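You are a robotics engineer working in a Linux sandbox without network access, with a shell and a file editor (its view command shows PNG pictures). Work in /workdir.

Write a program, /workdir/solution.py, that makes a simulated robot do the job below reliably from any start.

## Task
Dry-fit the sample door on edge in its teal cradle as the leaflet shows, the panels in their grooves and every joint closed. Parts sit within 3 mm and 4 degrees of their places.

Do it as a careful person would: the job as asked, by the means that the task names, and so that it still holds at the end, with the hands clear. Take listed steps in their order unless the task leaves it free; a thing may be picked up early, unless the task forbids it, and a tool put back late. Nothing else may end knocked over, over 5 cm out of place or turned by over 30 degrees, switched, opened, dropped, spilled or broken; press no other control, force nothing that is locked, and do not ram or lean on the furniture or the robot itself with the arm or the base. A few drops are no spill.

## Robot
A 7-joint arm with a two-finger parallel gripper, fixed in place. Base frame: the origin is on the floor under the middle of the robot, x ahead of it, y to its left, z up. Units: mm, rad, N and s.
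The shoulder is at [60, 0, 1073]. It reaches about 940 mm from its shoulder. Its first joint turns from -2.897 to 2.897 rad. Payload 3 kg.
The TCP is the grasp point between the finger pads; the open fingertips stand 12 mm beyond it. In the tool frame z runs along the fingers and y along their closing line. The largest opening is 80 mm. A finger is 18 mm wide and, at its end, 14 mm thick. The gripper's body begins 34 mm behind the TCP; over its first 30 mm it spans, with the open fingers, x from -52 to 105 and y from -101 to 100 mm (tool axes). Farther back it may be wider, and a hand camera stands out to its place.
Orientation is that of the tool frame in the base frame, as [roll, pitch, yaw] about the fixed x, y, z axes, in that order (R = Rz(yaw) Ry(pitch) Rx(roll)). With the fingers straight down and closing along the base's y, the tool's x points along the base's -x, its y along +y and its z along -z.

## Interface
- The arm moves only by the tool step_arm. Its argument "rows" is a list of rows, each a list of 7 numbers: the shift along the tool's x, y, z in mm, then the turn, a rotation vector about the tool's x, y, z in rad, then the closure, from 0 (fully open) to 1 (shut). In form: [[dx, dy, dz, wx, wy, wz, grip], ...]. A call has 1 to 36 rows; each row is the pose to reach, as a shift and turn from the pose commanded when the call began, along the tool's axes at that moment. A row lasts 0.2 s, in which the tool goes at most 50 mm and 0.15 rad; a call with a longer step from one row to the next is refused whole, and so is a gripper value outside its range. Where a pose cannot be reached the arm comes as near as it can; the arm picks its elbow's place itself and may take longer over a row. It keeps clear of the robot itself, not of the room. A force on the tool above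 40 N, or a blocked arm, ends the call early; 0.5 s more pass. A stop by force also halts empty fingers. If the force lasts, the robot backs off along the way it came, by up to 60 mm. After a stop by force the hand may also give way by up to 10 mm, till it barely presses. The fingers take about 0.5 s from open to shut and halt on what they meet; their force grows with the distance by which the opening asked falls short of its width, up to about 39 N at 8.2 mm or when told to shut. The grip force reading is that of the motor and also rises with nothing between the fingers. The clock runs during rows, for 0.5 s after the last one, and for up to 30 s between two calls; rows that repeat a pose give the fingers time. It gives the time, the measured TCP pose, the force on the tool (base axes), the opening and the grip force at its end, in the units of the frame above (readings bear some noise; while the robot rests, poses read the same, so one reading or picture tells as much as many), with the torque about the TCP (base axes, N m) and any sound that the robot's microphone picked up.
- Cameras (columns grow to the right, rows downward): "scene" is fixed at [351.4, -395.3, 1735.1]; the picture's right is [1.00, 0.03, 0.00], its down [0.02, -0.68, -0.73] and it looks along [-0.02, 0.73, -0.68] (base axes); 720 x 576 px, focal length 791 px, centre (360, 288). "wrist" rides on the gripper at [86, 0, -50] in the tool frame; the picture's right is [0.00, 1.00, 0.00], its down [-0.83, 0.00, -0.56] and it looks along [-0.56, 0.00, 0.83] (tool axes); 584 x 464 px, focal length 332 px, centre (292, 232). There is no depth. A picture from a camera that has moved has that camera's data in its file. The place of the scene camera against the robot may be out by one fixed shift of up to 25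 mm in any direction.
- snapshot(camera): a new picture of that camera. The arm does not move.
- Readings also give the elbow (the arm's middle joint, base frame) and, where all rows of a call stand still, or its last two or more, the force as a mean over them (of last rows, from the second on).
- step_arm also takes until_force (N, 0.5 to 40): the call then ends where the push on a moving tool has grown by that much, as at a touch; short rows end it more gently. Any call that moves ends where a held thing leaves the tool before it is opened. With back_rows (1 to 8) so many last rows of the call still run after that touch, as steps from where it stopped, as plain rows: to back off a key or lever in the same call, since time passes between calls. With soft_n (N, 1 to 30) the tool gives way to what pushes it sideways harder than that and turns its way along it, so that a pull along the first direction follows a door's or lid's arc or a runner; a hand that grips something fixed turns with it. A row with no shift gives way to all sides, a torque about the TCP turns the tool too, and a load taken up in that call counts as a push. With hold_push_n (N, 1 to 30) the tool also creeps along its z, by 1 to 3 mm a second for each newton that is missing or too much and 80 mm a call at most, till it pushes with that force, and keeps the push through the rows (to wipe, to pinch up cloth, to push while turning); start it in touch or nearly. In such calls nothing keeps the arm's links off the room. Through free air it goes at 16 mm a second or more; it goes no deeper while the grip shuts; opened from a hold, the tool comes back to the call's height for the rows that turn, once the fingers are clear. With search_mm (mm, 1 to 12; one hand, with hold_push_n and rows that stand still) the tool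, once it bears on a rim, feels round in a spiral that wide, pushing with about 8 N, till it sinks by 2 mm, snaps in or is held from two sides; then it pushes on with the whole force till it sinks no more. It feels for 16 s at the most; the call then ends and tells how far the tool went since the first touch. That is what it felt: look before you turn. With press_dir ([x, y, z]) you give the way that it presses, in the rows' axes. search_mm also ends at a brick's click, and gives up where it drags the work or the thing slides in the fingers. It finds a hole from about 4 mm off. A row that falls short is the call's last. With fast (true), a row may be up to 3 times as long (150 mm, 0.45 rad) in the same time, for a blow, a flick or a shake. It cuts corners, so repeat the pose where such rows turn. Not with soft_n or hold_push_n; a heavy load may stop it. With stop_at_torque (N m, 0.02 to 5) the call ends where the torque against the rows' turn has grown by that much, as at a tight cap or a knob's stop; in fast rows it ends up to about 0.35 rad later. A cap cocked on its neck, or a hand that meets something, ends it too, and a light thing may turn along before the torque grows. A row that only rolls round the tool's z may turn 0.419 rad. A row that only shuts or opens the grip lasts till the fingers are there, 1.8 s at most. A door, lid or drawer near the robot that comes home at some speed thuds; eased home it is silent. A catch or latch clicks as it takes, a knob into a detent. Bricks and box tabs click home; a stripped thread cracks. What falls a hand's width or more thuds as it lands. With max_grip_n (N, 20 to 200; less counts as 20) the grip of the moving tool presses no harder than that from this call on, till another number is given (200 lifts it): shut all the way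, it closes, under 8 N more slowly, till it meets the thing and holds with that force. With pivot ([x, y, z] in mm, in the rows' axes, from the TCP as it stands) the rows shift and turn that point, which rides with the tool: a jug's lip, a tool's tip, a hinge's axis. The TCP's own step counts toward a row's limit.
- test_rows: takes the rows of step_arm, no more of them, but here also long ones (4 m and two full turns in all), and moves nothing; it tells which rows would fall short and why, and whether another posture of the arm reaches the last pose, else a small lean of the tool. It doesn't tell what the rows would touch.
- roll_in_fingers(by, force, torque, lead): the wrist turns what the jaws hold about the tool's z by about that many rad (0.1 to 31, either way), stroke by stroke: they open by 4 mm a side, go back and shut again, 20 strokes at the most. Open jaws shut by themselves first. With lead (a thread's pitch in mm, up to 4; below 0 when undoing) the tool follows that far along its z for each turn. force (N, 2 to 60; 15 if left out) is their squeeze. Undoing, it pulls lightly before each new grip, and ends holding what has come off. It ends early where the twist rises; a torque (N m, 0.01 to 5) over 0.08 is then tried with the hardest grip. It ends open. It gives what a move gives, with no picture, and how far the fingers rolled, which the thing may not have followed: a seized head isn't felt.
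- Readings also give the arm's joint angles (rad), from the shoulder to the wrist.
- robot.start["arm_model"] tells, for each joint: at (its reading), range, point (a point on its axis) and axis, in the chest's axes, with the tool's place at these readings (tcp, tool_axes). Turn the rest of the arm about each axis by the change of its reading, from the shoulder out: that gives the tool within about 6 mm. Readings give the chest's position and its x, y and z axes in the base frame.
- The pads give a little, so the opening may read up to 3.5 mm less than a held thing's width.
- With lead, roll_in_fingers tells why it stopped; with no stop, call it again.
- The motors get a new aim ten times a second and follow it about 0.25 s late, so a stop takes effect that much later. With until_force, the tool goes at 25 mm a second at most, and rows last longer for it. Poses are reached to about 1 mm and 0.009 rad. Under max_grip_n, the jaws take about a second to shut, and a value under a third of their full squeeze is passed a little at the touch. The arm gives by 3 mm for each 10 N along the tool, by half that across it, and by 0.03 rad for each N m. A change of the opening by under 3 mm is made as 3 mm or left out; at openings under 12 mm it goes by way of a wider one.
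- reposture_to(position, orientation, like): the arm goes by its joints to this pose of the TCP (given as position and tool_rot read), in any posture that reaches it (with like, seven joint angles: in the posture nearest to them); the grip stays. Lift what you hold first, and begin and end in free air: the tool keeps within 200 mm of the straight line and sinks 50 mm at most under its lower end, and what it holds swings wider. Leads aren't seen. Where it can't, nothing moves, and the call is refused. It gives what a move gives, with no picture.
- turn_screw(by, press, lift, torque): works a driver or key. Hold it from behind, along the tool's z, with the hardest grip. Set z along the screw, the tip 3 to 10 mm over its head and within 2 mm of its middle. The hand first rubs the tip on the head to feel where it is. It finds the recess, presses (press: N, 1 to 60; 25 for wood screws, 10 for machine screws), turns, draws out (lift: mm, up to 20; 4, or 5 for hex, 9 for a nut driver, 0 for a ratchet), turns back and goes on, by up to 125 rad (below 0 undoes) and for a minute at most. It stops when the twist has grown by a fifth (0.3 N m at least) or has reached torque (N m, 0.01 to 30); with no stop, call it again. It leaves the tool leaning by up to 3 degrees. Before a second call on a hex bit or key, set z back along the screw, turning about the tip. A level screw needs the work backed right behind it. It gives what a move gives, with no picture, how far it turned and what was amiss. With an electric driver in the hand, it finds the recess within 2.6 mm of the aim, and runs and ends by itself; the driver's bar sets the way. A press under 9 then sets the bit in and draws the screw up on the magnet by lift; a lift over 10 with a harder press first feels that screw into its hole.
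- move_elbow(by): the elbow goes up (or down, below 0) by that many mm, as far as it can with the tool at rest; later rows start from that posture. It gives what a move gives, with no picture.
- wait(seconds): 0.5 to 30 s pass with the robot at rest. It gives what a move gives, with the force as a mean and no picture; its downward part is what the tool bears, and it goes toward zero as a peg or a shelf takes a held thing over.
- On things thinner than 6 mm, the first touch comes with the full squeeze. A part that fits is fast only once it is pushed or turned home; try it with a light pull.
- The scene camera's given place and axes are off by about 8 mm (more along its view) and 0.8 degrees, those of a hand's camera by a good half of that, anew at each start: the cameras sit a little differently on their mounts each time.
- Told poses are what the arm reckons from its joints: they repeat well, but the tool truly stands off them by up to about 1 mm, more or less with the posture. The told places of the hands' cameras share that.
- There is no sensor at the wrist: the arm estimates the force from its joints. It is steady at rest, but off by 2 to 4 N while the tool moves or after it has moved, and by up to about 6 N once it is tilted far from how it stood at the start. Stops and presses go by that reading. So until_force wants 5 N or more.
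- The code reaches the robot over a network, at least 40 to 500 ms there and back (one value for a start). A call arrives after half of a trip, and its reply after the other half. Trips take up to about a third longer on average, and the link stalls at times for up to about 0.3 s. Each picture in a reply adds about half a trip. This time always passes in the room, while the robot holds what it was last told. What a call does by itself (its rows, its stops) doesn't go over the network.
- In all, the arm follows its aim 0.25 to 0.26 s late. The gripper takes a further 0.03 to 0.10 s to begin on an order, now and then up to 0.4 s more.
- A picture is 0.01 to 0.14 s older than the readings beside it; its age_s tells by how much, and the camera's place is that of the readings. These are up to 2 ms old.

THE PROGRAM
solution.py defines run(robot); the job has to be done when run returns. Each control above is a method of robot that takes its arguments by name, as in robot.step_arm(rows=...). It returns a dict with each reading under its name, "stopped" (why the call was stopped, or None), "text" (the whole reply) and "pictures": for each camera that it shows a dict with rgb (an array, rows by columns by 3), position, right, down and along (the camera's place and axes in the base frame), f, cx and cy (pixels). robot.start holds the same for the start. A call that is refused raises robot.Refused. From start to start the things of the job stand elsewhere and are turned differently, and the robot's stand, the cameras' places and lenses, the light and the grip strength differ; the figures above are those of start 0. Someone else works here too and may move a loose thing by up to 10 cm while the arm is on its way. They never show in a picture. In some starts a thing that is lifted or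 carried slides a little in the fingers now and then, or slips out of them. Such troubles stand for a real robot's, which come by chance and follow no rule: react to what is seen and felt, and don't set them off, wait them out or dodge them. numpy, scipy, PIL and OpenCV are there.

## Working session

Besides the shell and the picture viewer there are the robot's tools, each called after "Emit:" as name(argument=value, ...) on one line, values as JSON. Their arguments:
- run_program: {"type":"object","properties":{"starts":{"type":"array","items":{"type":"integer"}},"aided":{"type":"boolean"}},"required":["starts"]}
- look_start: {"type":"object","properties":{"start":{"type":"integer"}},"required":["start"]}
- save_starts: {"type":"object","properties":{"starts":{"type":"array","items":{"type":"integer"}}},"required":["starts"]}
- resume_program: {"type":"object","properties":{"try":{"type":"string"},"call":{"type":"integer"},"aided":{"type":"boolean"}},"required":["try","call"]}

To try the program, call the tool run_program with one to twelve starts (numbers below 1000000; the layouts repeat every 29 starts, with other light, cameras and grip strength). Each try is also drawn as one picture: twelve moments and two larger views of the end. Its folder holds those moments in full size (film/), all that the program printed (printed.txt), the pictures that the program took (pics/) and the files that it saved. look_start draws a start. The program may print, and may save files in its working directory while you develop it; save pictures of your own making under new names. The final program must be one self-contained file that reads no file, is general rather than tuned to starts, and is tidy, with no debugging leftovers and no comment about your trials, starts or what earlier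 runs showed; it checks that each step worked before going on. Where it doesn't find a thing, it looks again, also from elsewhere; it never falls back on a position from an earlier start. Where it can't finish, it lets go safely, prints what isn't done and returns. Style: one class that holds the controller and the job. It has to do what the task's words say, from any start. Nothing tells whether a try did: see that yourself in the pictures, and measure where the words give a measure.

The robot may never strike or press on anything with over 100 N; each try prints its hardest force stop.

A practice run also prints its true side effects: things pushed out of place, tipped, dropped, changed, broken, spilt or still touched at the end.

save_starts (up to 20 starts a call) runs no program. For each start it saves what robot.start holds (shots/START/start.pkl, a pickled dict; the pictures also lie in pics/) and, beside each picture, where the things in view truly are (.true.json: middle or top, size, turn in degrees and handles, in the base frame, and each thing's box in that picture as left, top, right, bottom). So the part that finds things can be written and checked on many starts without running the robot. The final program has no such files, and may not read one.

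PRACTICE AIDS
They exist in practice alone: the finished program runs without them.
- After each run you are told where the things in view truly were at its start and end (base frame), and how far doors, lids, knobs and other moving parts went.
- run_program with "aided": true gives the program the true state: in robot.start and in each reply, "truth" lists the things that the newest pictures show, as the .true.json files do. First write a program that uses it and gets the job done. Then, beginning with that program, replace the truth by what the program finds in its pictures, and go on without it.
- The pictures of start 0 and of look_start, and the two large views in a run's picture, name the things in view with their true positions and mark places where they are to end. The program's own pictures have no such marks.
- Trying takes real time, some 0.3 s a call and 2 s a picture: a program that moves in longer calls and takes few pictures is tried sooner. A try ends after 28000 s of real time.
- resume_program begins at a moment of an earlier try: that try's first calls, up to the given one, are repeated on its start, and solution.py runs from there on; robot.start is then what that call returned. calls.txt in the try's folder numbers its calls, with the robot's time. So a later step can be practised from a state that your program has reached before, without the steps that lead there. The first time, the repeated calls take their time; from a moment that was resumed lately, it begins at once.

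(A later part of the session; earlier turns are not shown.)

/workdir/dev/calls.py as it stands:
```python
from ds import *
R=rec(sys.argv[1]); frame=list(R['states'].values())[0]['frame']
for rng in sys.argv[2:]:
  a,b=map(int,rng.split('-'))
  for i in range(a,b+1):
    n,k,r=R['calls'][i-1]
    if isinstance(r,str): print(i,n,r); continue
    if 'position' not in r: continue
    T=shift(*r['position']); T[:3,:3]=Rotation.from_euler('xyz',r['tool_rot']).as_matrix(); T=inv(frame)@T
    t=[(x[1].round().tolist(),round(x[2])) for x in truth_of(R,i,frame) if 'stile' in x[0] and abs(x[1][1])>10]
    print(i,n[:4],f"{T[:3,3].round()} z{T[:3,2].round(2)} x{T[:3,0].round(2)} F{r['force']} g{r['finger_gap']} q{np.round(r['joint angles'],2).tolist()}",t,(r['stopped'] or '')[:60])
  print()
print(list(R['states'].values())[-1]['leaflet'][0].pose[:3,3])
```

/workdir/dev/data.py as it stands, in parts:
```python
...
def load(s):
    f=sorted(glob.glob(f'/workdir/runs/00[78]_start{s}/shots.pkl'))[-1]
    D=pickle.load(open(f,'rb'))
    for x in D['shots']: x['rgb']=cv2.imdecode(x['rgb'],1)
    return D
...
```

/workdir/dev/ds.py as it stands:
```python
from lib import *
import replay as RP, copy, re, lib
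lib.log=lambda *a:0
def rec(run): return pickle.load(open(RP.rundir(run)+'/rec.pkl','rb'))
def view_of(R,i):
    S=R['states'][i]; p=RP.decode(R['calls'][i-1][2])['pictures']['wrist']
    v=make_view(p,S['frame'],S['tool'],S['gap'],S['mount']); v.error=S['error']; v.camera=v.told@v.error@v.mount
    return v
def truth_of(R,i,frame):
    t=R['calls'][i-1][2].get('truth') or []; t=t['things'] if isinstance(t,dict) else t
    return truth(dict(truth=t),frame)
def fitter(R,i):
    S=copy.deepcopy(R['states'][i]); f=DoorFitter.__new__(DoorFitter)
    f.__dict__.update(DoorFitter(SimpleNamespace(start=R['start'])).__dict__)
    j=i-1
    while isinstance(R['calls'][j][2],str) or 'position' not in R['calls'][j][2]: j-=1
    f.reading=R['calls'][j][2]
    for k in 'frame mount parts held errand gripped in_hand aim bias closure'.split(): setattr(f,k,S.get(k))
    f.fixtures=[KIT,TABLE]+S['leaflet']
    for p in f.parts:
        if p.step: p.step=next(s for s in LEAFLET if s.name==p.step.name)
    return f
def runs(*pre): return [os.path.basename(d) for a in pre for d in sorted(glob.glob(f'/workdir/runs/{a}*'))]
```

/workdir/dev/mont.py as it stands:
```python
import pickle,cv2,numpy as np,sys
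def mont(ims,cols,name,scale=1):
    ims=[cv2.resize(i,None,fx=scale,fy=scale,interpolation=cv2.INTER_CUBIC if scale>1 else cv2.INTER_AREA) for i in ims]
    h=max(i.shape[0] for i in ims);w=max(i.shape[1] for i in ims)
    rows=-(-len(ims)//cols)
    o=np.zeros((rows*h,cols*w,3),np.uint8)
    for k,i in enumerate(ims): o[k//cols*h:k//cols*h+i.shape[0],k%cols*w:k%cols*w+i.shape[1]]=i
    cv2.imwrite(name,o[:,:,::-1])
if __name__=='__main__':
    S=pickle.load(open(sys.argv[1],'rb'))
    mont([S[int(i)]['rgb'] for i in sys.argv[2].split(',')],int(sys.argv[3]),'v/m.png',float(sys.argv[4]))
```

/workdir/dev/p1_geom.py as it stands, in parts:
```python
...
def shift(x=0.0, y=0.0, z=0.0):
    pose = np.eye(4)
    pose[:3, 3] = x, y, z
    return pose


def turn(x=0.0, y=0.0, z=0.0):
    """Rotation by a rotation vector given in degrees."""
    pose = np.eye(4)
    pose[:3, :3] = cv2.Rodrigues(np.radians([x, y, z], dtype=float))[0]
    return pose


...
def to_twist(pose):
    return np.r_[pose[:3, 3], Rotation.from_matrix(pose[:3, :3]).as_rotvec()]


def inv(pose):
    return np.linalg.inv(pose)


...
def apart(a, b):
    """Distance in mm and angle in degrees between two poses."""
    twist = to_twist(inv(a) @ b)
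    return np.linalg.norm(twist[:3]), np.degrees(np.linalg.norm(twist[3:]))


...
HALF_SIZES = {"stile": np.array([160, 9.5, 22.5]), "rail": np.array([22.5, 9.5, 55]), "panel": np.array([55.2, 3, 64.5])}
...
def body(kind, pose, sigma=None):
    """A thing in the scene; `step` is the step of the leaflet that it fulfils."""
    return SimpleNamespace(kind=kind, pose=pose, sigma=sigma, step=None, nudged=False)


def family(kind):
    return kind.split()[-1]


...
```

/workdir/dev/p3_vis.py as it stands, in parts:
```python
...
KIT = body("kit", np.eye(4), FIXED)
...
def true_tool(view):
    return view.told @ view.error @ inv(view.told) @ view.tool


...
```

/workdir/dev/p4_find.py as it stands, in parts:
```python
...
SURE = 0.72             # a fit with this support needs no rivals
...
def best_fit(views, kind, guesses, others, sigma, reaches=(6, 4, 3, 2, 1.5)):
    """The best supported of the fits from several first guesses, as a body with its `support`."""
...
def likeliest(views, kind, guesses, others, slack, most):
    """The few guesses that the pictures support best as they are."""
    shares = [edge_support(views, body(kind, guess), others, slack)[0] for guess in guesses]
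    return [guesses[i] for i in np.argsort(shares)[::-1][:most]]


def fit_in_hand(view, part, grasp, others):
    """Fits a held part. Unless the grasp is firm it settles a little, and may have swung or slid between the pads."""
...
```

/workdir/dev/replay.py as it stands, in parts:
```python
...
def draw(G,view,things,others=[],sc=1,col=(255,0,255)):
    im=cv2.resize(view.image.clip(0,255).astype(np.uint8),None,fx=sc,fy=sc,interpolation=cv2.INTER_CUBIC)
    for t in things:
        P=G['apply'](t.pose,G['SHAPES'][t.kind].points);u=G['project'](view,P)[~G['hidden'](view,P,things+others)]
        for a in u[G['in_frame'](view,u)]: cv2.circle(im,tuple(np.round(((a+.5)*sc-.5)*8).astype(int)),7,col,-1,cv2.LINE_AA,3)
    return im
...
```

View /workdir/v/m.png

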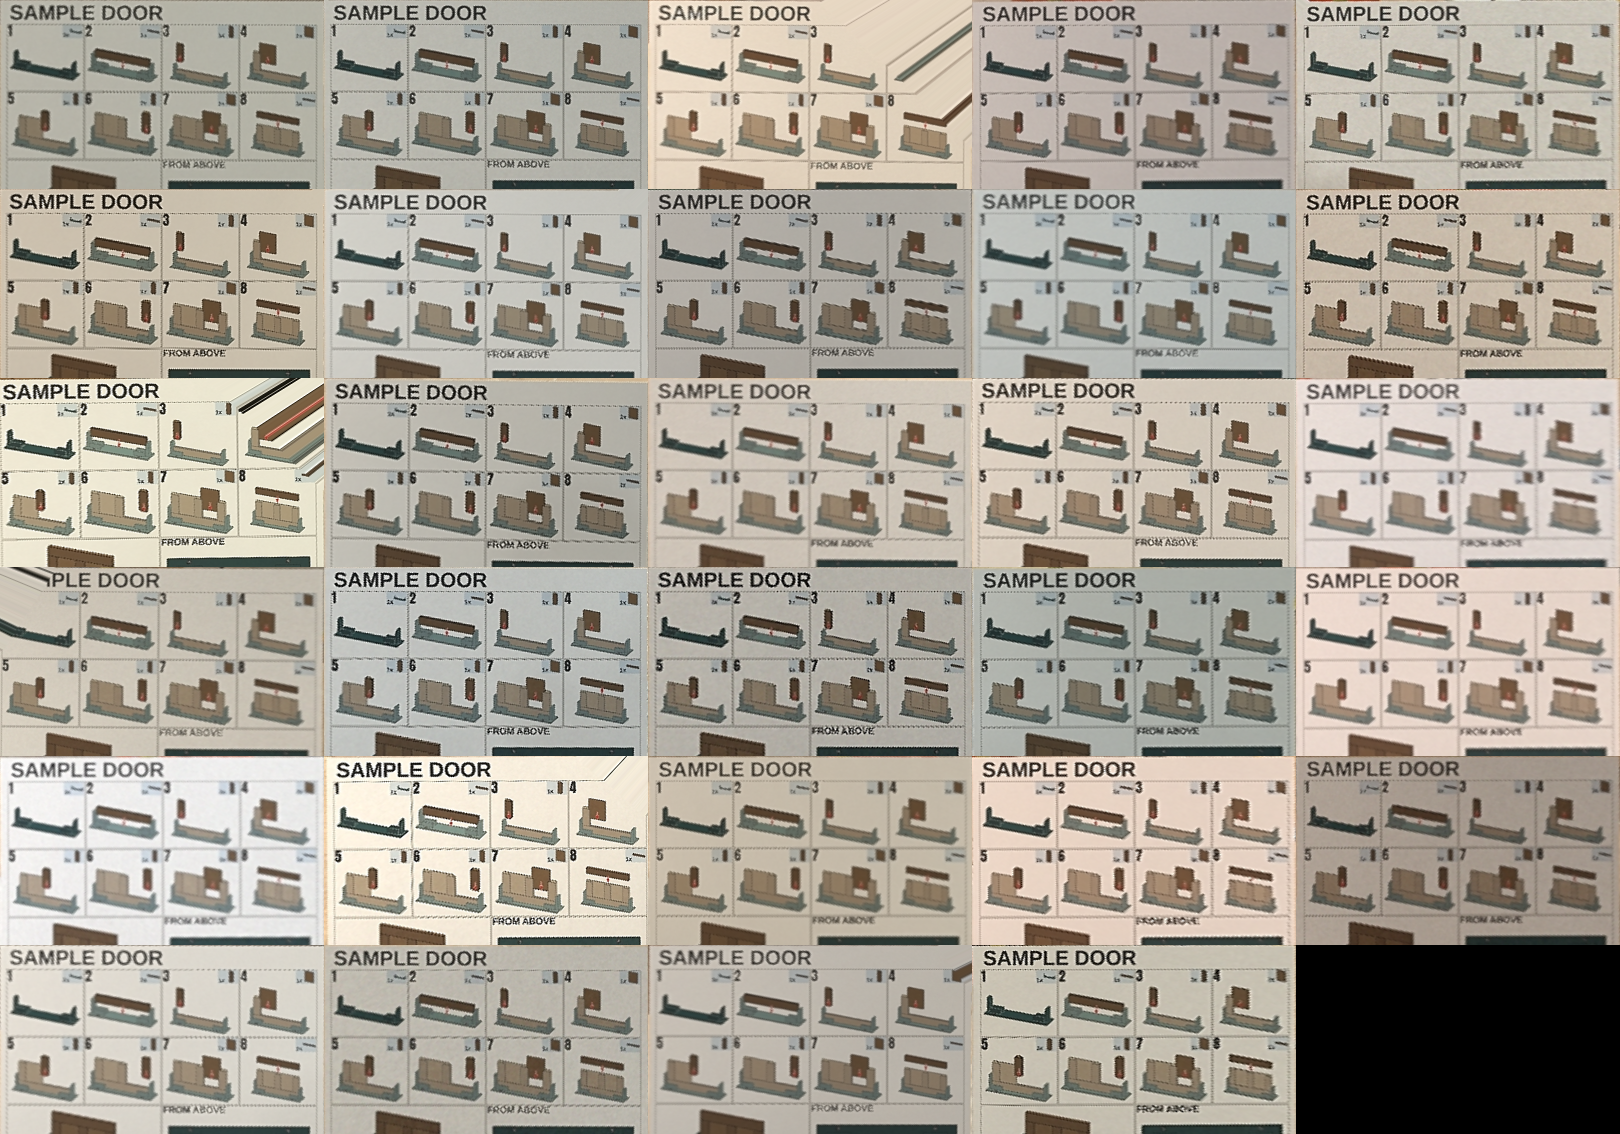

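```bash
cd /workdir/dev; cat ovs.py | head -40; cat holds.py | head -40; cat mkholds.py | head -30; python calls.py 029_start192 108-122 | cut -c1-200
```

```text
# overlay of the recorded beliefs on given looks: ovs.py RUN ids cols scale
from ds import *
from mont import mont
R=rec(sys.argv[1]); out=[]
for i in map(int,sys.argv[2].split(',')):
    S=R['states'][i]; out.append(draw(view_of(R,i),S['parts'],[KIT],1))
    print(i,S['where'],[(t[0],t[1].round(),round(t[2]),t[3]) for t in truth_of(R,i,S['frame']) if 'rail' in t[0]])
mont(out,int(sys.argv[3]),'/workdir/v/m.png',float(sys.argv[4]))
# collects the views of all check_hold calls of runs into cache/holds.pkl
from replay import *
import copy
out=[]
for d in [x for a in sys.argv[1:] for x in sorted(glob.glob(f'/workdir/runs/{a}*'))]:
    run=os.path.basename(d)
    G={'VERBOSE':False}; exec(compile(source(run,False),'sol','exec'),G)
    D=G['DoorFitter']; look=D.look; ch=D.check_hold; last=[0]
    def l(self,*a,**k): last[0]=look(self,*a,**k); return last[0]
    def c(self,*a,**k):
        g=self.gripped.copy(); res=ch(self,*a,**k); v=copy.copy(last[0]); v.image=v.image.astype(np.float16)
        out.append(dict(run=run,i=r.i,view=v,kind=self.held.kind,gripped=g,fitted=self.in_hand,width=self.hold.width,others=copy.deepcopy([b for b in self.around(self.held) if b.kind!='table']))); return res
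    D.look=l; D.check_hold=c
    r=Replay(run,300); r.G=G; f=D(r)
    try: f.work()
    except Stop: pass
    except Exception as e: print(run,'exc',e)
pickle.dump(out,open('cache/holds.pkl','wb')); print(len(out))
from ds import *
out=[]
for run in runs(*sys.argv[1:]):
    R=rec(run); seen={}
    for i,S in R['states'].items():
        if S['where']!='check_hold': continue
        v=view_of(R,i); h=S['held']; T=true_tool(v); nominal=T@S['gripped']
        tr=[t for t in truth_of(R,i,S['frame'])+truth_of(R,i-1,S['frame']) if h.kind.split()[-1] in t[0]]
        if not tr: continue
        t=min(tr,key=lambda t:np.linalg.norm(t[1]-nominal[:3,3])); d=inv(T)[:3,:3]@(t[1]-nominal[:3,3])
        tilt=np.degrees(np.arccos(np.clip(nominal[2,2],-1,1))); dt=min(abs(tilt-t[3]),abs(180-tilt-t[3]))
        first=apart(nominal,S['origin'])[0]<8 and R['calls'][i-3][0]=='step_arm' and R['calls'][i-3][1]['rows'][0][:3]==[0,0,0]
        key=(h.kind,round(S['hold'].width),*np.round(nominal[:3,3]/15),first)
        seen[key]=seen.get(key,0)+1
        if seen[key]>1 and np.linalg.norm(d)<4: continue
        v.image=cv2.imencode('.png',v.image.round().astype(np.uint8))[1]; 
        out.append(dict(run=run,i=i,view=v,kind=h.kind,gripped=S['gripped'],width=S['hold'].width,first=first,d=d,dt=dt,others=[KIT]+S['leaflet']+[p for p in S['parts'] if p is not h]))
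        if np.linalg.norm(d)>3.5 or dt>3: print(run,i,h.kind,S['hold'].width,first,d.round(1),round(dt))
pickle.dump(out,open('cache/holds.pkl','wb')); print(len(out))
108 step [-349.   13.   16.] z[ 0.    0.65 -0.76] x[0.   0.76 0.65] F[-3.2, -1.7, 0.9] g45.0 q[1.02, 1.02, -0.37, 1.53, -0.99, 0.26, -1.33] [] 
109 step [-348.   13.   56.] z[ 0.    0.65 -0.76] x[0.   0.76 0.65] F[-3.4, -1.5, -0.8] g44.0 q[1.0, 0.92, -0.34, 1.6, -0.98, 0.29, -1.38] [] 
110 step [-348.   12.   99.] z[ 0.    0.65 -0.76] x[0.   0.76 0.65] F[-2.6, -1.3, -1.0] g44.0 q[0.99, 0.82, -0.31, 1.65, -0.96, 0.33, -1.44] [] 
111 repo [-348.   11.  159.] z[ 0.    0.65 -0.76] x[0.   0.76 0.65] F[-2.4, -1.1, -1.1] g44.0 q[0.96, 0.69, -0.26, 1.7, -0.92, 0.4, -1.54] [] 
112 repo [ 36.  25. 228.] z[ 0.17 -0.63 -0.76] x[ 0.18  0.77 -0.61] F[1.0, 1.7, 0.0] g44.0 q[0.1, 0.72, 0.13, 1.28, -0.11, 1.86, -2.78] [] 
113 repo [ 55.   6. 220.] z[-0.   -0.76 -0.65] x[-0.    0.65 -0.76] F[0.4, 1.0, -0.9] g44.0 q[-0.01, 0.78, 0.18, 1.24, 0.01, 1.99, -2.97] [] 
114 step [ 55.   7. 199.] z[ 0.   -0.76 -0.65] x[-0.    0.65 -0.76] F[-0.4, 0.1, 0.5] g44.0 q[-0.01, 0.81, 0.18, 1.25, 0.0, 1.96, -2.97] [] 
116 step [ 55.  14. 158.] z[ 0.   -0.78 -0.63] x[ 0.    0.63 -0.78] F[0.5, 1.0, -0.4] g44.0 q[-0.0, 0.91, 0.18, 1.18, -0.01, 1.94, -2.96] [] 
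118 step [ 56.   5. 158.] z[-0.01 -0.78 -0.63] x[ 0.    0.63 -0.78] F[1.4, 0.8, -0.4] g44.0 q[-0.01, 0.88, 0.18, 1.24, -0.0, 1.91, -2.97] [] 
119 step [ 56.   5. 139.] z[-0.01 -0.78 -0.63] x[ 0.    0.63 -0.78] F[0.5, 0.6, 1.1] g44.0 q[-0.01, 0.9, 0.18, 1.25, -0.01, 1.88, -2.97] [] 
120 step [ 56.   5. 139.] z[-0.01 -0.78 -0.63] x[ 0.    0.63 -0.78] F[0.6, 0.6, 1.8] g59.0 q[-0.01, 0.9, 0.18, 1.25, -0.01, 1.88, -2.97] [] 
121 step [ 56.   5. 210.] z[-0.01 -0.78 -0.63] x[ 0.    0.63 -0.78] F[0.5, 0.1, -0.9] g59.0 q[0.0, 0.81, 0.16, 1.22, 0.02, 2.0, -2.97] [] 
122 step [ 56.   5. 210.] z[-0.01 -0.78 -0.63] x[ 0.    0.63 -0.78] F[0.6, 0.1, -0.8] g80.0 q[0.0, 0.81, 0.16, 1.22, 0.02, 2.0, -2.97] [] 

[ 23.85 173.63 -11.  ]
```

```bash
cd /workdir/dev; cat ds.py; cat > /tmp/h.py <<'P'
import sys; sys.path.insert(0,'/workdir/dev')
from ds import *
from mont import mont
R=rec('029_start192'); out=[]
for i in (115,117):
    S=R['states'][i]; v=view_of(R,i); h=S['held']; others=[KIT]+S['leaflet']+[p for p in S['parts'] if p is not h]
    for name in ('gripped','in_hand'):
        b=body(h.kind,true_tool(v)@S[name]); f=fit_in_hand(v,b,S['errand'].grasp,others)
        print(i,name,round(f.support,2),f.count,(to_twist(inv(true_tool(v))@f.pose@inv(S['gripped']))*[1,1,1,57,57,57]).round(1))
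        out.append(draw(v,[f],others,1))
mont(out,2,'/workdir/v/m.png',1.2)
P
python /tmp/h.py
```

```text
from lib import *
import replay as RP, copy, re, lib
lib.log=lambda *a:0
def rec(run): return pickle.load(open(RP.rundir(run)+'/rec.pkl','rb'))
def view_of(R,i):
    S=R['states'][i]; p=RP.decode(R['calls'][i-1][2])['pictures']['wrist']
    v=make_view(p,S['frame'],S['tool'],S['gap'],S['mount']); v.error=S['error']; v.camera=v.told@v.error@v.mount
    return v
def truth_of(R,i,frame):
    t=R['calls'][i-1][2].get('truth') or []; t=t['things'] if isinstance(t,dict) else t
    return truth(dict(truth=t),frame)
def fitter(R,i):
    S=copy.deepcopy(R['states'][i]); f=DoorFitter.__new__(DoorFitter)
    f.__dict__.update(DoorFitter(SimpleNamespace(start=R['start'])).__dict__)
    j=i-1
    while isinstance(R['calls'][j][2],str) or 'position' not in R['calls'][j][2]: j-=1
    f.reading=R['calls'][j][2]
    for k in 'frame mount parts held errand gripped in_hand aim bias closure'.split(): setattr(f,k,S.get(k))
    f.fixtures=[KIT,TABLE]+S['leaflet']
    for p in f.parts:
        if p.step: p.step=next(s for s in LEAFLET if s.name==p.step.name)
    return f
def runs(*pre): return [os.path.basename(d) for a in pre for d in sorted(glob.glob(f'/workdir/runs/{a}*'))]
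115 gripped 0.6 55 [-11.9  -0.2   0.5   0.3   1.1  -0. ]
115 in_hand 0.6 55 [-11.9  -0.2   0.5   0.3   1.1  -0. ]
117 gripped 0.59 63 [-1.2 -1.1 -2.6 -0.2  1.5 -0.2]
117 in_hand 0.54 57 [-8.  -0.9 -4.8  0.4  2.3 -0.2]
```

View /workdir/v/m.png

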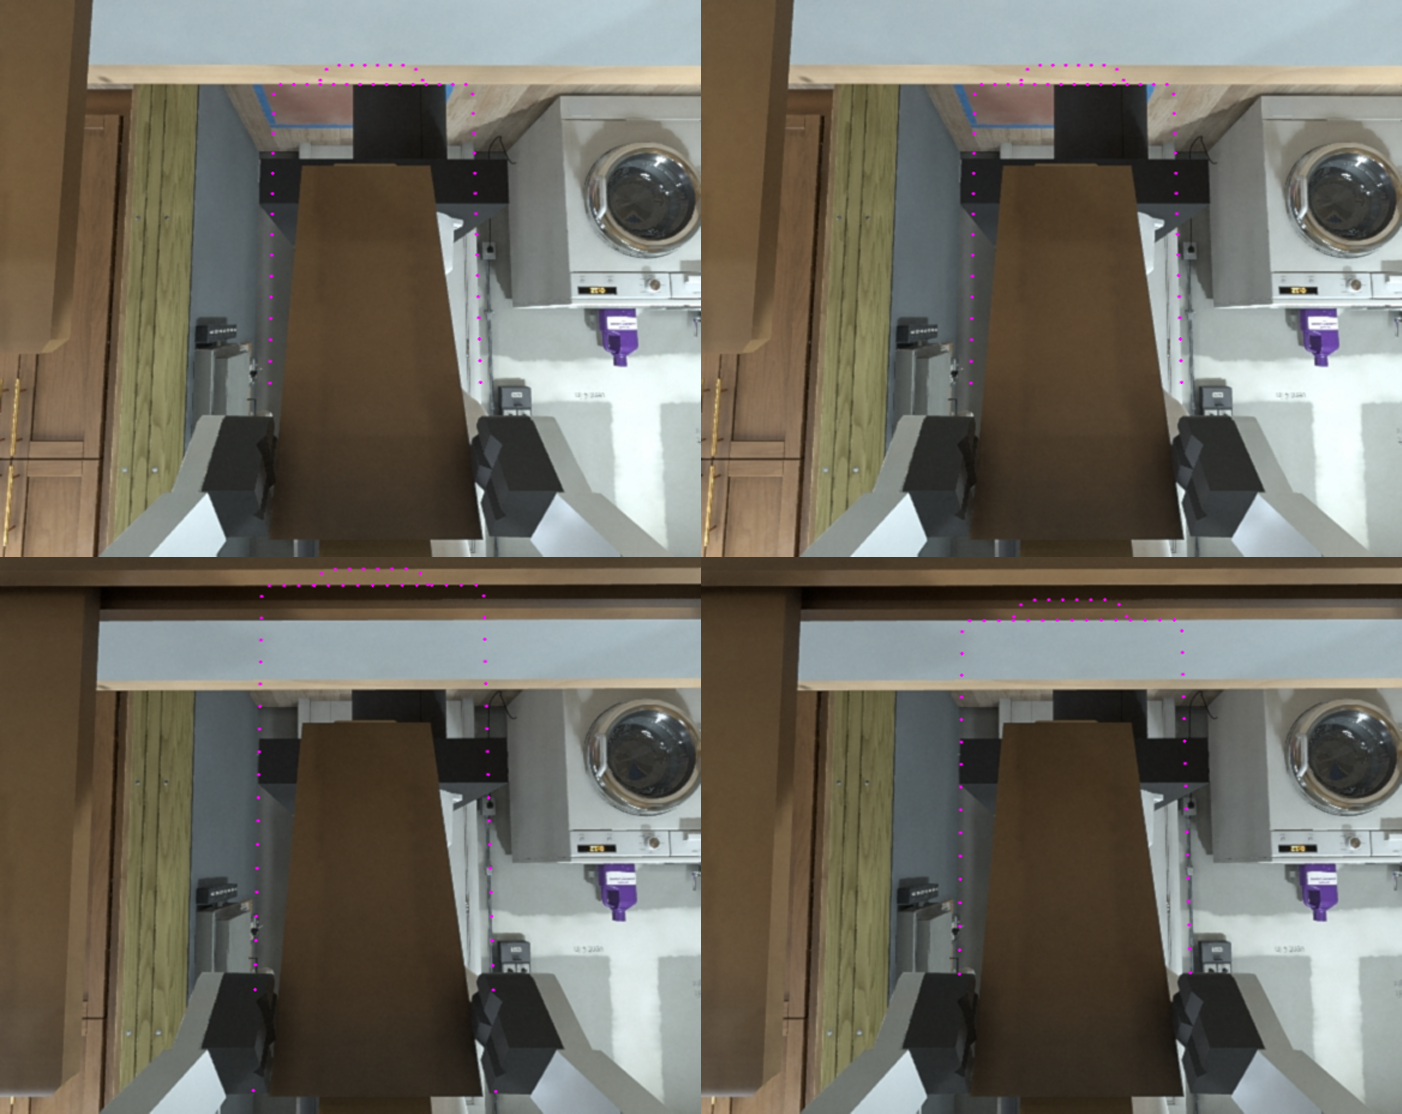

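```bash
cd /workdir/dev; cat > /tmp/h2.py <<'P'
import sys; sys.path.insert(0,'/workdir/dev')
from ds import *
import time
out=[]
for run in runs('025','027','028','029'):
    try: R=rec(run)
    except Exception as e: continue
    for i,S in R['states'].items():
        if S['where']!='check_hold' or not S.get('errand') or not hasattr(S['errand'],'grasp') or S['errand'].grasp.firm: continue
        v=view_of(R,i); h=S['held']; others=[KIT]+S['leaflet']+[p for p in S['parts'] if p is not h]
        v.image=cv2.imencode('.png',v.image.round().astype(np.uint8))[1]
        out.append(dict(run=run,i=i,view=v,kind=h.kind,gripped=S['gripped'],grasp=S['errand'].grasp,others=others))
pickle.dump(out,open('cache/holds2.pkl','wb')); print(len(out))
P
timeout 550 python /tmp/h2.py; df -h /workdir | tail -1
```

```text
400
/dev/vda        252G   15G   67G  19% /
```

```bash
cd /workdir/dev; cat > /tmp/h3.py <<'P'
import sys; sys.path.insert(0,'/workdir/dev')
from ds import *
import time
H=pickle.load(open('cache/holds2.pkl','rb')); res=[]; t0=time.time()
for k,h in enumerate(H):
    v=copy.copy(h['view']); v.image=cv2.imdecode(v.image,1).astype(np.float32); grasp=h['grasp']
    part=body(h['kind'],true_tool(v)@h['gripped'])
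    f=fit_in_hand(v,part,grasp,h['others'])
    closing = np.abs(grasp.settled[:3, 1]).round()
    sigma, reaches = np.r_[3 - 2.3 * closing, 0.7 + 3.3 * closing], (14, 10, 7, 5, 3, 2, 1.5)
    guesses=[part.pose @ grasp.settled @ turn(y=a) @ inv(grasp.settled) for a in range(-50,51,5)]
    g=best_fit([v],part.kind,guesses,h['others'],sigma,reaches)
    d=lambda x:(to_twist(inv(grasp.settled)@inv(part.pose)@x.pose@grasp.settled)*[1,1,1,57,57,57]).round(1)
    res.append((h['run'],h['i'],h['kind'],f.support,d(f),g.support,d(g)))
    if g.support>f.support+0.03 or f.support<0.55: print(k,h['run'],h['i'],h['kind'],'%.2f'%f.support,d(f),'%.2f'%g.support,d(g),flush=True)
print(time.time()-t0, np.percentile([r[3] for r in res],[1,5,25,50,75]))
P
timeout 570 python /tmp/h3.py
```

```text
12 025_start149 158 end rail 0.65 [ 4.   0.1  2.2  0.4  0.5 -0.8] 0.80 [ 8.2  0.1  4.6  0.1  0.1 -1.1]
41 025_start153 68 end rail 0.56 [-0.1 -0.1  0.2  0.1 -0.  -0.1] 0.68 [ 0.1 -0.3  0.2 -0.2 50.2 -0.1]
50 025_start154 68 end rail 0.61 [-0.2  0.2 -0.3  0.2 -0.4 -0.1] 0.64 [-0.4  0.2 -0.6 -0.1 -0.9 -0.3]
51 025_start154 70 end rail 0.60 [-0.3  0.2 -0.5  0.1 -0.3 -0.1] 0.66 [ 1.8 -0.1  2.1 -0.2 48.9 -0.3]
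60 025_start155 160 mid rail 0.36 [ 0.4 -0.1  0.6  0.1  0.1 -0.2] 0.38 [ 2.  -0.2  0.   0.1 51.  -0.2]
75 025_start157 91 mid rail 0.60 [-0.1  0.6 -0.1  0.3 -0.   0.2] 0.67 [ 1.9  0.2  1.8  0.2 52.   0.1]
96 025_start159 195 end rail 0.29 [-1.  -0.   1.9  0.  -0.1 -0.2] 0.33 [ 0.2 -0.   1.9  0.1 -0.1 -0.2]
97 025_start159 197 end rail 0.32 [-0.9 -0.3  1.8 -0.   0.1 -0.1] 0.35 [ 2.  -0.7  1.5 -0.2 48.  -0.5]
115 027_start170 185 end rail 0.57 [ 0.6  0.5  0.3  0.  -0.1 -0.1] 0.67 [-0.8 -0.2 -0.8  0.1 44.5  0.2]
131 027_start172 166 end rail 0.64 [ 0.3  0.1 -0.2  0.3 -0.2  0.1] 0.67 [-0.   0.3 -0.7  0.3 -1.6 -0.5]
140 027_start173 188 end rail 0.49 [-4.3 -1.3  3.5 -0.3 -2.4  0.3] 0.49 [-4.3 -1.3  3.5 -0.3 -2.4  0.3]
141 027_start173 190 end rail 0.49 [-2.  -2.   1.6 -0.3  0.2 -0.1] 0.49 [-2.  -2.   1.6 -0.3  0.2 -0.1]
152 027_start175 180 end rail 0.54 [ 0.8 -0.7  0.7 -0.1 -0.  -0. ] 0.54 [ 0.8 -0.7  0.7 -0.1 -0.  -0. ]
153 027_start175 182 end rail 0.54 [ 0.8  0.4 -0.1 -0.  -0.1 -0.1] 0.67 [ 0.5  0.   0.6 -0.  36.3 -0. ]
166 027_start177 228 top stile 0.76 [ 0.1  0.2 -0.9 -0.  -0.5  0.3] 0.79 [-0.4  0.2 -0.9 -0.  -0.5  0.3]
183 027_start178 160 end rail 0.66 [ 2.   0.5  1.   0.2 -0.1 -0.4] 0.72 [ 6.   0.4  3.5 -0.1  0.1 -0.5]
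199 027_start180 235 end rail 0.78 [ 0.8 -0.1  0.2  0.  -0.2 -0.3] 0.82 [ 0.7 -0.1  0.2  0.1 -0.1 -0.3]
201 028_start181 121 end rail 0.00 [ 0.  0.  0.  0.  0. -0.] 0.00 [  0.    0.   -0.    0.  -49.7  -0. ]
209 028_start182 66 end rail 0.63 [ 1.1  0.3 -0.3 -0.3 -0.2  0.1] 0.70 [ 0.4  0.1  0.5 -0.3 50.5 -0.5]
212 028_start183 66 end rail 0.54 [-0.4  0.2  1.5  0.  -4.  -0.2] 0.54 [-0.4  0.2  1.5  0.  -4.  -0.2]
213 028_start183 68 end rail 0.52 [-0.5  0.3  0.6  0.  -4.1 -0.2] 0.53 [-0.6  0.3  0.5  0.  -4.3 -0.2]
228 028_start184 130 mid rail 0.42 [ 0.7  0.3  2.5  0.1 -0.   0.1] 0.43 [-0.2 -0.1  0.  -0.1 48.7  0.1]
229 028_start184 132 mid rail 0.42 [-0.7 -0.1  2.4  0.3  0.   0.1] 0.43 [-0.6 -0.1  2.4 -0.1 -0.1  0.2]
243 028_start185 311 top stile 0.51 [-0.1 -0.  -0.6 -0.4 -0.6 -0.9] 0.61 [ 0.   0.5 -0.2  0.3 38.6  0.3]
257 028_start187 97 end rail 0.59 [ 0.1 -0.  -0.4 -0.2 -0.3 -0. ] 0.70 [ 0.3  0.3  0.4  0.1 45.8 -0. ]
278 028_start188 316 end rail 0.55 [ 0.8  0.1 -0.2 -0.  -0.4  0.3] 0.55 [ 1.5  0.   1.2 -0.2 41.4  0.1]
279 028_start188 318 end rail 0.53 [ 0.2  0.4  0.1 -0.3  0.1  0.2] 0.69 [-1.2 -0.3 -1.4 -0.2 42.6  0. ]
295 028_start190 119 mid rail 0.48 [-0.3 -0.3 -0.5  0.4 -0.5 -0. ] 0.64 [ 0.5  0.3  1.   0.2 52.7  0.2]
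308 029_start192 115 mid rail 0.61 [-11.8  -0.4   0.    0.3   1.   -0. ] 0.66 [ -5.5   1.2  -0.1   0.1 -25.9  -0. ]
309 029_start192 117 mid rail 0.59 [-1.2 -1.1 -2.6 -0.2  1.5 -0.2] 0.80 [-10.   -0.2  11.4  -0.1 -25.2  -0. ]
314 029_start192 294 end rail 0.52 [-0.4  0.2 -0.   0.2 -0.2 -0.3] 0.52 [-0.4  0.2 -0.   0.2 -0.2 -0.3]
315 029_start192 296 end rail 0.51 [-0.6 -0.4  0.   0.1 -0.1 -0.4] 0.51 [-0.6 -0.4  0.   0.1 -0.1 -0.4]
372 029_start199 212 end rail 0.62 [ 0.1  0.1  0.1  0.  -0.  -0.2] 0.68 [-0.1  0.1 -0.4  0.1 -0.7 -0.2]
373 029_start199 214 end rail 0.64 [ 0.1  0.1 -0.1 -0.   0.  -0.2] 0.78 [ 2.7  0.7  2.6  0.4 54.1  0.4]
380 029_start200 135 mid rail 0.65 [0.5 0.2 1.1 0.1 0.  0. ] 0.76 [-0.3  0.3  0.7  0.2  0.8 -0. ]
388 029_start201 161 end rail 0.30 [ 0.  -0.5 -0.2  0.3 -0.4 -0.6] 0.53 [ 0.1  0.4  0.   0.2 50.4  0.2]
389 029_start201 163 end rail 0.30 [ 0.2 -0.4 -0.2  0.1  0.1 -0.1] 0.62 [-0.5  0.1 -0.7  0.  48.4 -0.1]
155.0331883430481 [0.32 0.55 0.73 0.81 0.85]
```

```bash
cd /workdir/dev; cat > /tmp/h4.py <<'P'
import sys; sys.path.insert(0,'/workdir/dev')
from ds import *
from mont import mont
H=pickle.load(open('cache/holds2.pkl','rb')); out=[]
for k in map(int,sys.argv[1].split(',')):
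    h=H[k]; v=copy.copy(h['view']); v.image=cv2.imdecode(v.image,1).astype(np.float32); grasp=h['grasp']
    part=body(h['kind'],true_tool(v)@h['gripped'])
    f=fit_in_hand(v,part,grasp,h['others'])
    closing = np.abs(grasp.settled[:3, 1]).round()
    sigma, reaches = np.r_[3 - 2.3 * closing, 0.7 + 3.3 * closing], (14, 10, 7, 5, 3, 2, 1.5)
    guesses=[part.pose @ grasp.settled @ turn(y=a) @ inv(grasp.settled) for a in range(-50,51,5)]
    g=best_fit([v],part.kind,guesses,h['others'],sigma,reaches)
    print(k,round(f.support,2),f.count,round(g.support,2),g.count)
    out+= [draw(v,[f],h['others'],1),draw(v,[g],h['others'],1)]
mont(out,4,'/workdir/v/m.png',0.7)
P
python /tmp/h4.py 389,373,279,257,153,12,308,309
```

```text
389 0.3 91 0.62 30
373 0.64 118 0.78 33
279 0.53 96 0.69 29
257 0.59 93 0.7 25
153 0.54 117 0.67 34
12 0.65 66 0.8 84
308 0.61 55 0.66 56
309 0.59 63 0.8 77
```

View /workdir/v/m.png

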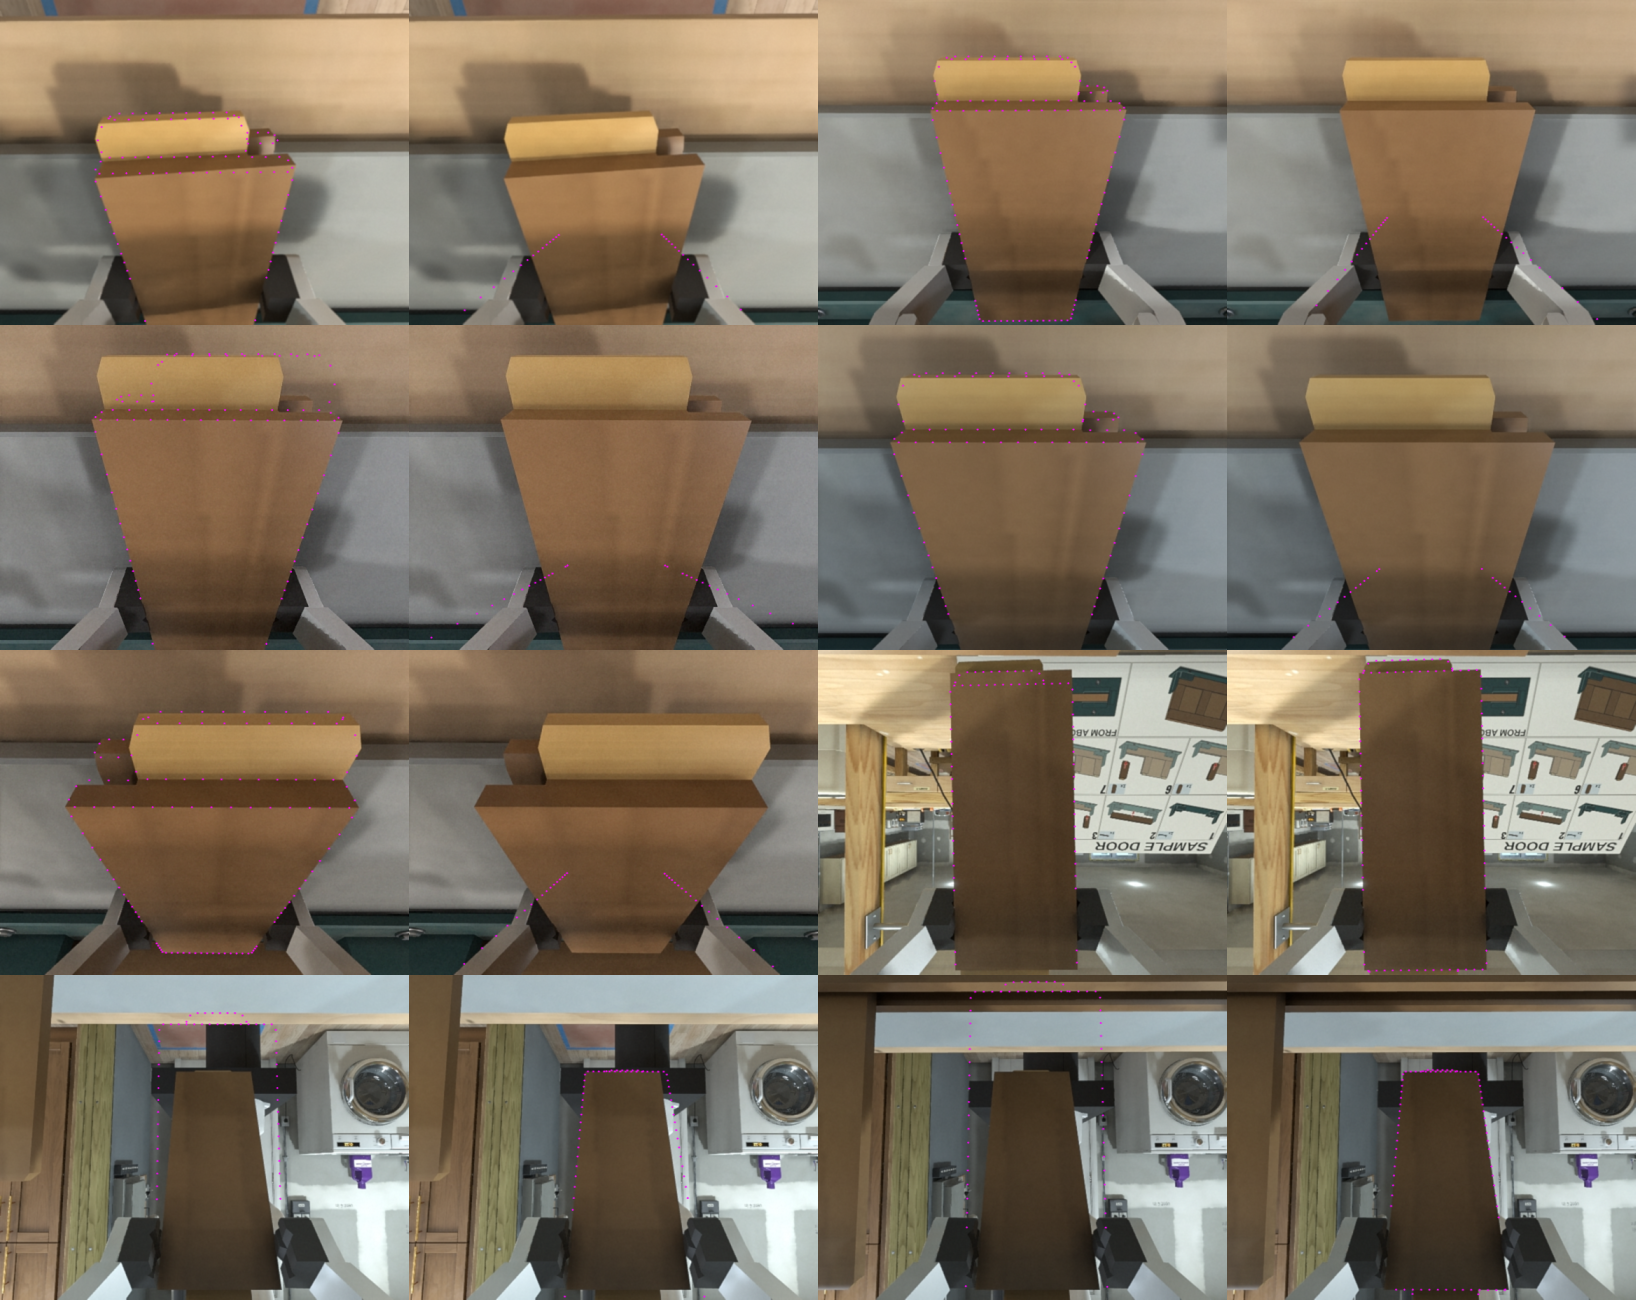

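```bash
cd /workdir; grep -c " lower " runs/02[2579]*/log.txt | awk -F: '{s+=$2} END{print s}'; grep " lower .*False" runs/0{19,22,25,27,28,29}*/log.txt | cut -c1-150; grep -h " lower " runs/02[5789]*/log.txt | sed 's/.*lower \[//; s/\].*//' | awk '{print $3}' | sort -n | awk '{a[NR]=$1} END{for(i=1;i<=12;i++)printf "%s ",a[i]; print ""; print a[int(NR*.05)],a[int(NR*.5)],a[int(NR*.95)]}'
```

```text
568
runs/019_start104/log.txt:179 lower [-0.85 0.46 -1.8] [0.3 2.3 9.7] False
runs/019_start107/log.txt:52 lower [0.28 0.75 -1.9] [-0.1 -2.6 6.3] False
runs/019_start111/log.txt:53 lower [0.17 0.86 -1.5] [-1.3 -0.2 9.3] False
runs/022_start117/log.txt:273 lower [0.04 0.57 -1.3] [-1.2 -0.2 9.8] False
runs/022_start118/log.txt:121 lower [0.34 0.16 -6.7] [-1 -0.8 -0.9] False
runs/022_start118/log.txt:145 lower [-0.17 0.33 -6.3] [-0.6 2 2.5] False
runs/025_start149/log.txt:49 lower [-0.15 0.6 -2.6] [-1.2 0.5 7.9] False
runs/025_start156/log.txt:128 lower [-0.65 0.02 -5.2] [1.5 1.8 3.5] False
runs/027_start170/log.txt:49 lower [0.1 0.39 -2.1] [-2.8 -1.3 9] False
runs/027_start171/log.txt:49 lower [0.1 0.4 -1.9] [-1.1 -0.4 6.2] False
runs/028_start183/log.txt:115 lower [-1.1 0.51 -1] [-1.6 0.8 7.4] False
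runs/028_start187/log.txt:50 lower [-0.33 0.62 -1.9] [-0.9 1 7.8] False
runs/028_start189/log.txt:364 lower [0.09 0.13 -5.8] [2 -2.3 3.5] False
runs/029_start191/log.txt:49 lower [0.25 0.56 -1.3] [-0.3 0.7 5.1] False
runs/029_start192/log.txt:119 lower [0 -0.01 -7.6] [0.5 0.6 1.1] False
runs/029_start200/log.txt:49 lower [-0.18 0.32 -2] [-0.9 -0.6 7.7] False
runs/029_start202/log.txt:50 lower [0.21 0.39 -2.5] [-2.6 -2.7 6.5] False
-7.6 -5.8 -5.2 -4.3 -3.4 -3.2 -2.6 -2.5 -2.4 -2.4 -2.3 -2.3 
-1.5 0.65 129.6
```

```bash
cd /workdir/dev; cat > /tmp/h5.py <<'P'
import sys; sys.path.insert(0,'/workdir/dev')
from ds import *
import time
def new(view, part, grasp, others):
    closing = np.abs(grasp.settled[:3, 1]).round()
    sigma, reaches = np.r_[3 - 2.3 * closing, 0.7 + 3.3 * closing], (14, 10, 7, 5, 3, 2, 1.5)
    short, long = np.eye(3)[np.argsort(HALF_SIZES[family(part.kind)] * (1 - closing))[1:]]
    def swung(angle): return part.pose @ grasp.settled @ turn(y=angle) @ inv(grasp.settled)
    found = best_fit([view], part.kind, [part.pose], others, sigma, reaches)
    near = best_fit([view], part.kind, [swung(-5), swung(5)], others, sigma, reaches)
    found = near if near.support > found.support + 0.05 else found
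    if found.support > SURE:
        return found, found
    slides = [shift(*a * short + b * long) for a, b in product(range(-16, 17, 4), range(-24, 25, 8))]
    guesses = [g for angle in range(-32, 33, 8) for g in likeliest([view], part.kind, [swung(angle) @ s for s in slides], [], 4, 2 if angle else 8)]
    fits = [best_fit([view], part.kind, [g], others, sigma, reaches) for g in guesses]
    far = max(fits, key=lambda f: f.support * min(1, f.count / 60))
    return found, far
H=pickle.load(open('cache/holds2.pkl','rb')); res=[]; t0=time.time()
for k,h in enumerate(H):
    v=copy.copy(h['view']); v.image=cv2.imdecode(v.image,1).astype(np.float32); grasp=h['grasp']
    part=body(h['kind'],true_tool(v)@h['gripped'])
    t=time.time(); f,g=new(v,part,grasp,h['others']); t=time.time()-t
    d=lambda x:(to_twist(inv(grasp.settled)@inv(part.pose)@x.pose@grasp.settled)*[1,1,1,57,57,57]).round(1)[[0,2,4]]
    if g.support>f.support+0.02 and max(apart(f.pose,g.pose))>1.5: print(k,h['run'],h['i'],h['kind'],'%.2f'%f.support,f.count,d(f),'%.2f'%g.support,g.count,d(g),round(t,1),flush=True)
print(time.time()-t0)
P
timeout 570 python /tmp/h5.py
```

```text
5 025_start148 159 end rail 0.21 102 [-0.2  0.  -0. ] 0.77 45 [18.2  0.1 -0. ] 0.6
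12 025_start149 158 end rail 0.65 66 [4.  2.2 0.5] 0.82 84 [ 8.4  4.6 -0.1] 0.7
13 025_start149 160 end rail 0.66 66 [4.3 2.1 0.4] 0.75 85 [ 8.6  4.4 -0.1] 0.7
32 025_start152 93 end rail 0.61 132 [-0.4 -2.5 -2.3] 0.69 86 [-28.8   5.8  10.9] 0.8
33 025_start152 95 end rail 0.58 96 [-0.9 -2.  -1.9] 0.64 71 [-4.7 -9.5  8.7] 0.8
41 025_start153 68 end rail 0.56 100 [-0.1  0.2 -0. ] 0.77 47 [ 15.5 -13.4  21.9] 0.7
60 025_start155 160 mid rail 0.36 101 [0.4 0.6 0.1] 0.42 119 [  9.5  -7.7 -23.3] 0.8
75 025_start157 91 mid rail 0.60 105 [-0.1 -0.1 -0. ] 0.78 48 [12.2 -0.3 -0.3] 0.7
96 025_start159 195 end rail 0.29 97 [-1.   1.9 -0.1] 0.62 59 [ 14.8 -21.4  33.3] 0.7
97 025_start159 197 end rail 0.32 97 [-0.9  1.8  0.1] 0.50 63 [  7.4 -22.6  32.4] 0.7
100 027_start169 68 mid rail 0.62 95 [ 0.8  4.7 -0.3] 0.69 106 [  3.3 -20.6 -32.8] 0.7
101 027_start169 70 mid rail 0.61 95 [ 0.4  4.8 -0.3] 0.69 106 [  2.8 -20.3 -32.8] 0.7
114 027_start170 183 end rail 0.58 97 [-0.1  0.  -0.2] 0.65 71 [-4.4 -5.7 32.7] 0.7
115 027_start170 185 end rail 0.57 97 [ 0.6  0.3 -0.1] 0.61 115 [  0.6 -18.7 -22.4] 0.7
140 027_start173 188 end rail 0.49 91 [-4.3  3.5 -2.4] 0.69 92 [-8.1 10.8  0.4] 0.7
141 027_start173 190 end rail 0.49 99 [-2.   1.6  0.2] 0.67 90 [-9.  10.3  0.9] 0.7
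152 027_start175 180 end rail 0.54 116 [ 0.8  0.7 -0. ] 0.62 79 [12.9  3.3 32.4] 0.7
183 027_start178 160 end rail 0.66 66 [ 2.   1.  -0.1] 0.73 83 [ 6.2  3.5 -0.2] 0.7
209 028_start182 66 end rail 0.63 100 [ 1.1 -0.3 -0.2] 0.73 57 [ -1.3 -19.   31.1] 0.7
228 028_start184 130 mid rail 0.42 102 [ 0.7  2.5 -0. ] 0.65 63 [ 12.4 -22.7  31.1] 0.7
229 028_start184 132 mid rail 0.42 100 [-0.7  2.4  0. ] 0.49 66 [  2.5 -20.2  32.2] 0.7
242 028_start185 309 top stile 0.57 66 [0.1 0.5 0.1] 0.60 95 [-3.  10.4 15.5] 0.6
256 028_start187 95 end rail 0.58 93 [-0.1 -0.2 -0.3] 0.64 111 [  0.5 -21.  -23. ] 0.6
257 028_start187 97 end rail 0.59 93 [ 0.1 -0.4 -0.3] 0.62 111 [ -0.  -19.4 -23.1] 0.6
262 028_start187 214 end rail 0.60 93 [-0.2 -0.  -0.3] 0.64 113 [ -2.3 -14.1 -22.7] 0.6
263 028_start187 216 end rail 0.61 93 [-0.3 -0.1 -0.2] 0.95 43 [28.4  0.6 31.3] 0.7
285 028_start189 164 mid rail 0.61 91 [ 0.9 -1.1 -0.6] 0.67 109 [22.6  3.7  8.2] 0.8
294 028_start190 117 mid rail 0.50 87 [-0.7 -0.  -0.5] 0.71 108 [24.  -0.8 -6.8] 0.8
308 029_start192 115 mid rail 0.33 55 [ 1.  -1.8  1.1] 0.80 76 [-10.9  11.6 -24.7] 0.8
309 029_start192 117 mid rail 0.59 63 [-1.2 -2.6  1.5] 0.82 76 [-10.7  11.7 -24.8] 0.8
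310 029_start192 167 mid rail 0.62 90 [-0.2  0.6 -0.9] 0.67 103 [  0.5 -21.3 -32.8] 0.9
311 029_start192 169 mid rail 0.60 90 [-0.2  0.3 -0.9] 0.70 102 [  1.7 -23.4 -32.8] 0.9
314 029_start192 294 end rail 0.52 99 [-0.4 -0.  -0.2] 0.58 58 [-2.5 -1.6 25.2] 0.8
315 029_start192 296 end rail 0.51 99 [-0.6  0.  -0.1] 0.61 59 [  5.4  13.2 -22.5] 0.8
328 029_start194 89 end rail 0.66 65 [-2.9  3.  -2.2] 0.72 103 [14.5 22.  -8.7] 0.8
373 029_start199 214 end rail 0.64 118 [ 0.1 -0.1  0. ] 0.81 55 [  6.1 -22.9  31.4] 1.0
384 029_start201 67 end rail 0.65 60 [-0.4  1.6  1.6] 0.74 62 [3.3 4.9 1.1] 0.9
388 029_start201 161 end rail 0.30 90 [ 0.  -0.2 -0.4] 0.39 95 [0.2 2.6 3.2] 0.9
389 029_start201 163 end rail 0.30 91 [ 0.2 -0.2  0.1] 0.46 60 [  7.2 -18.4  32.3] 1.0
88.58788132667542
```

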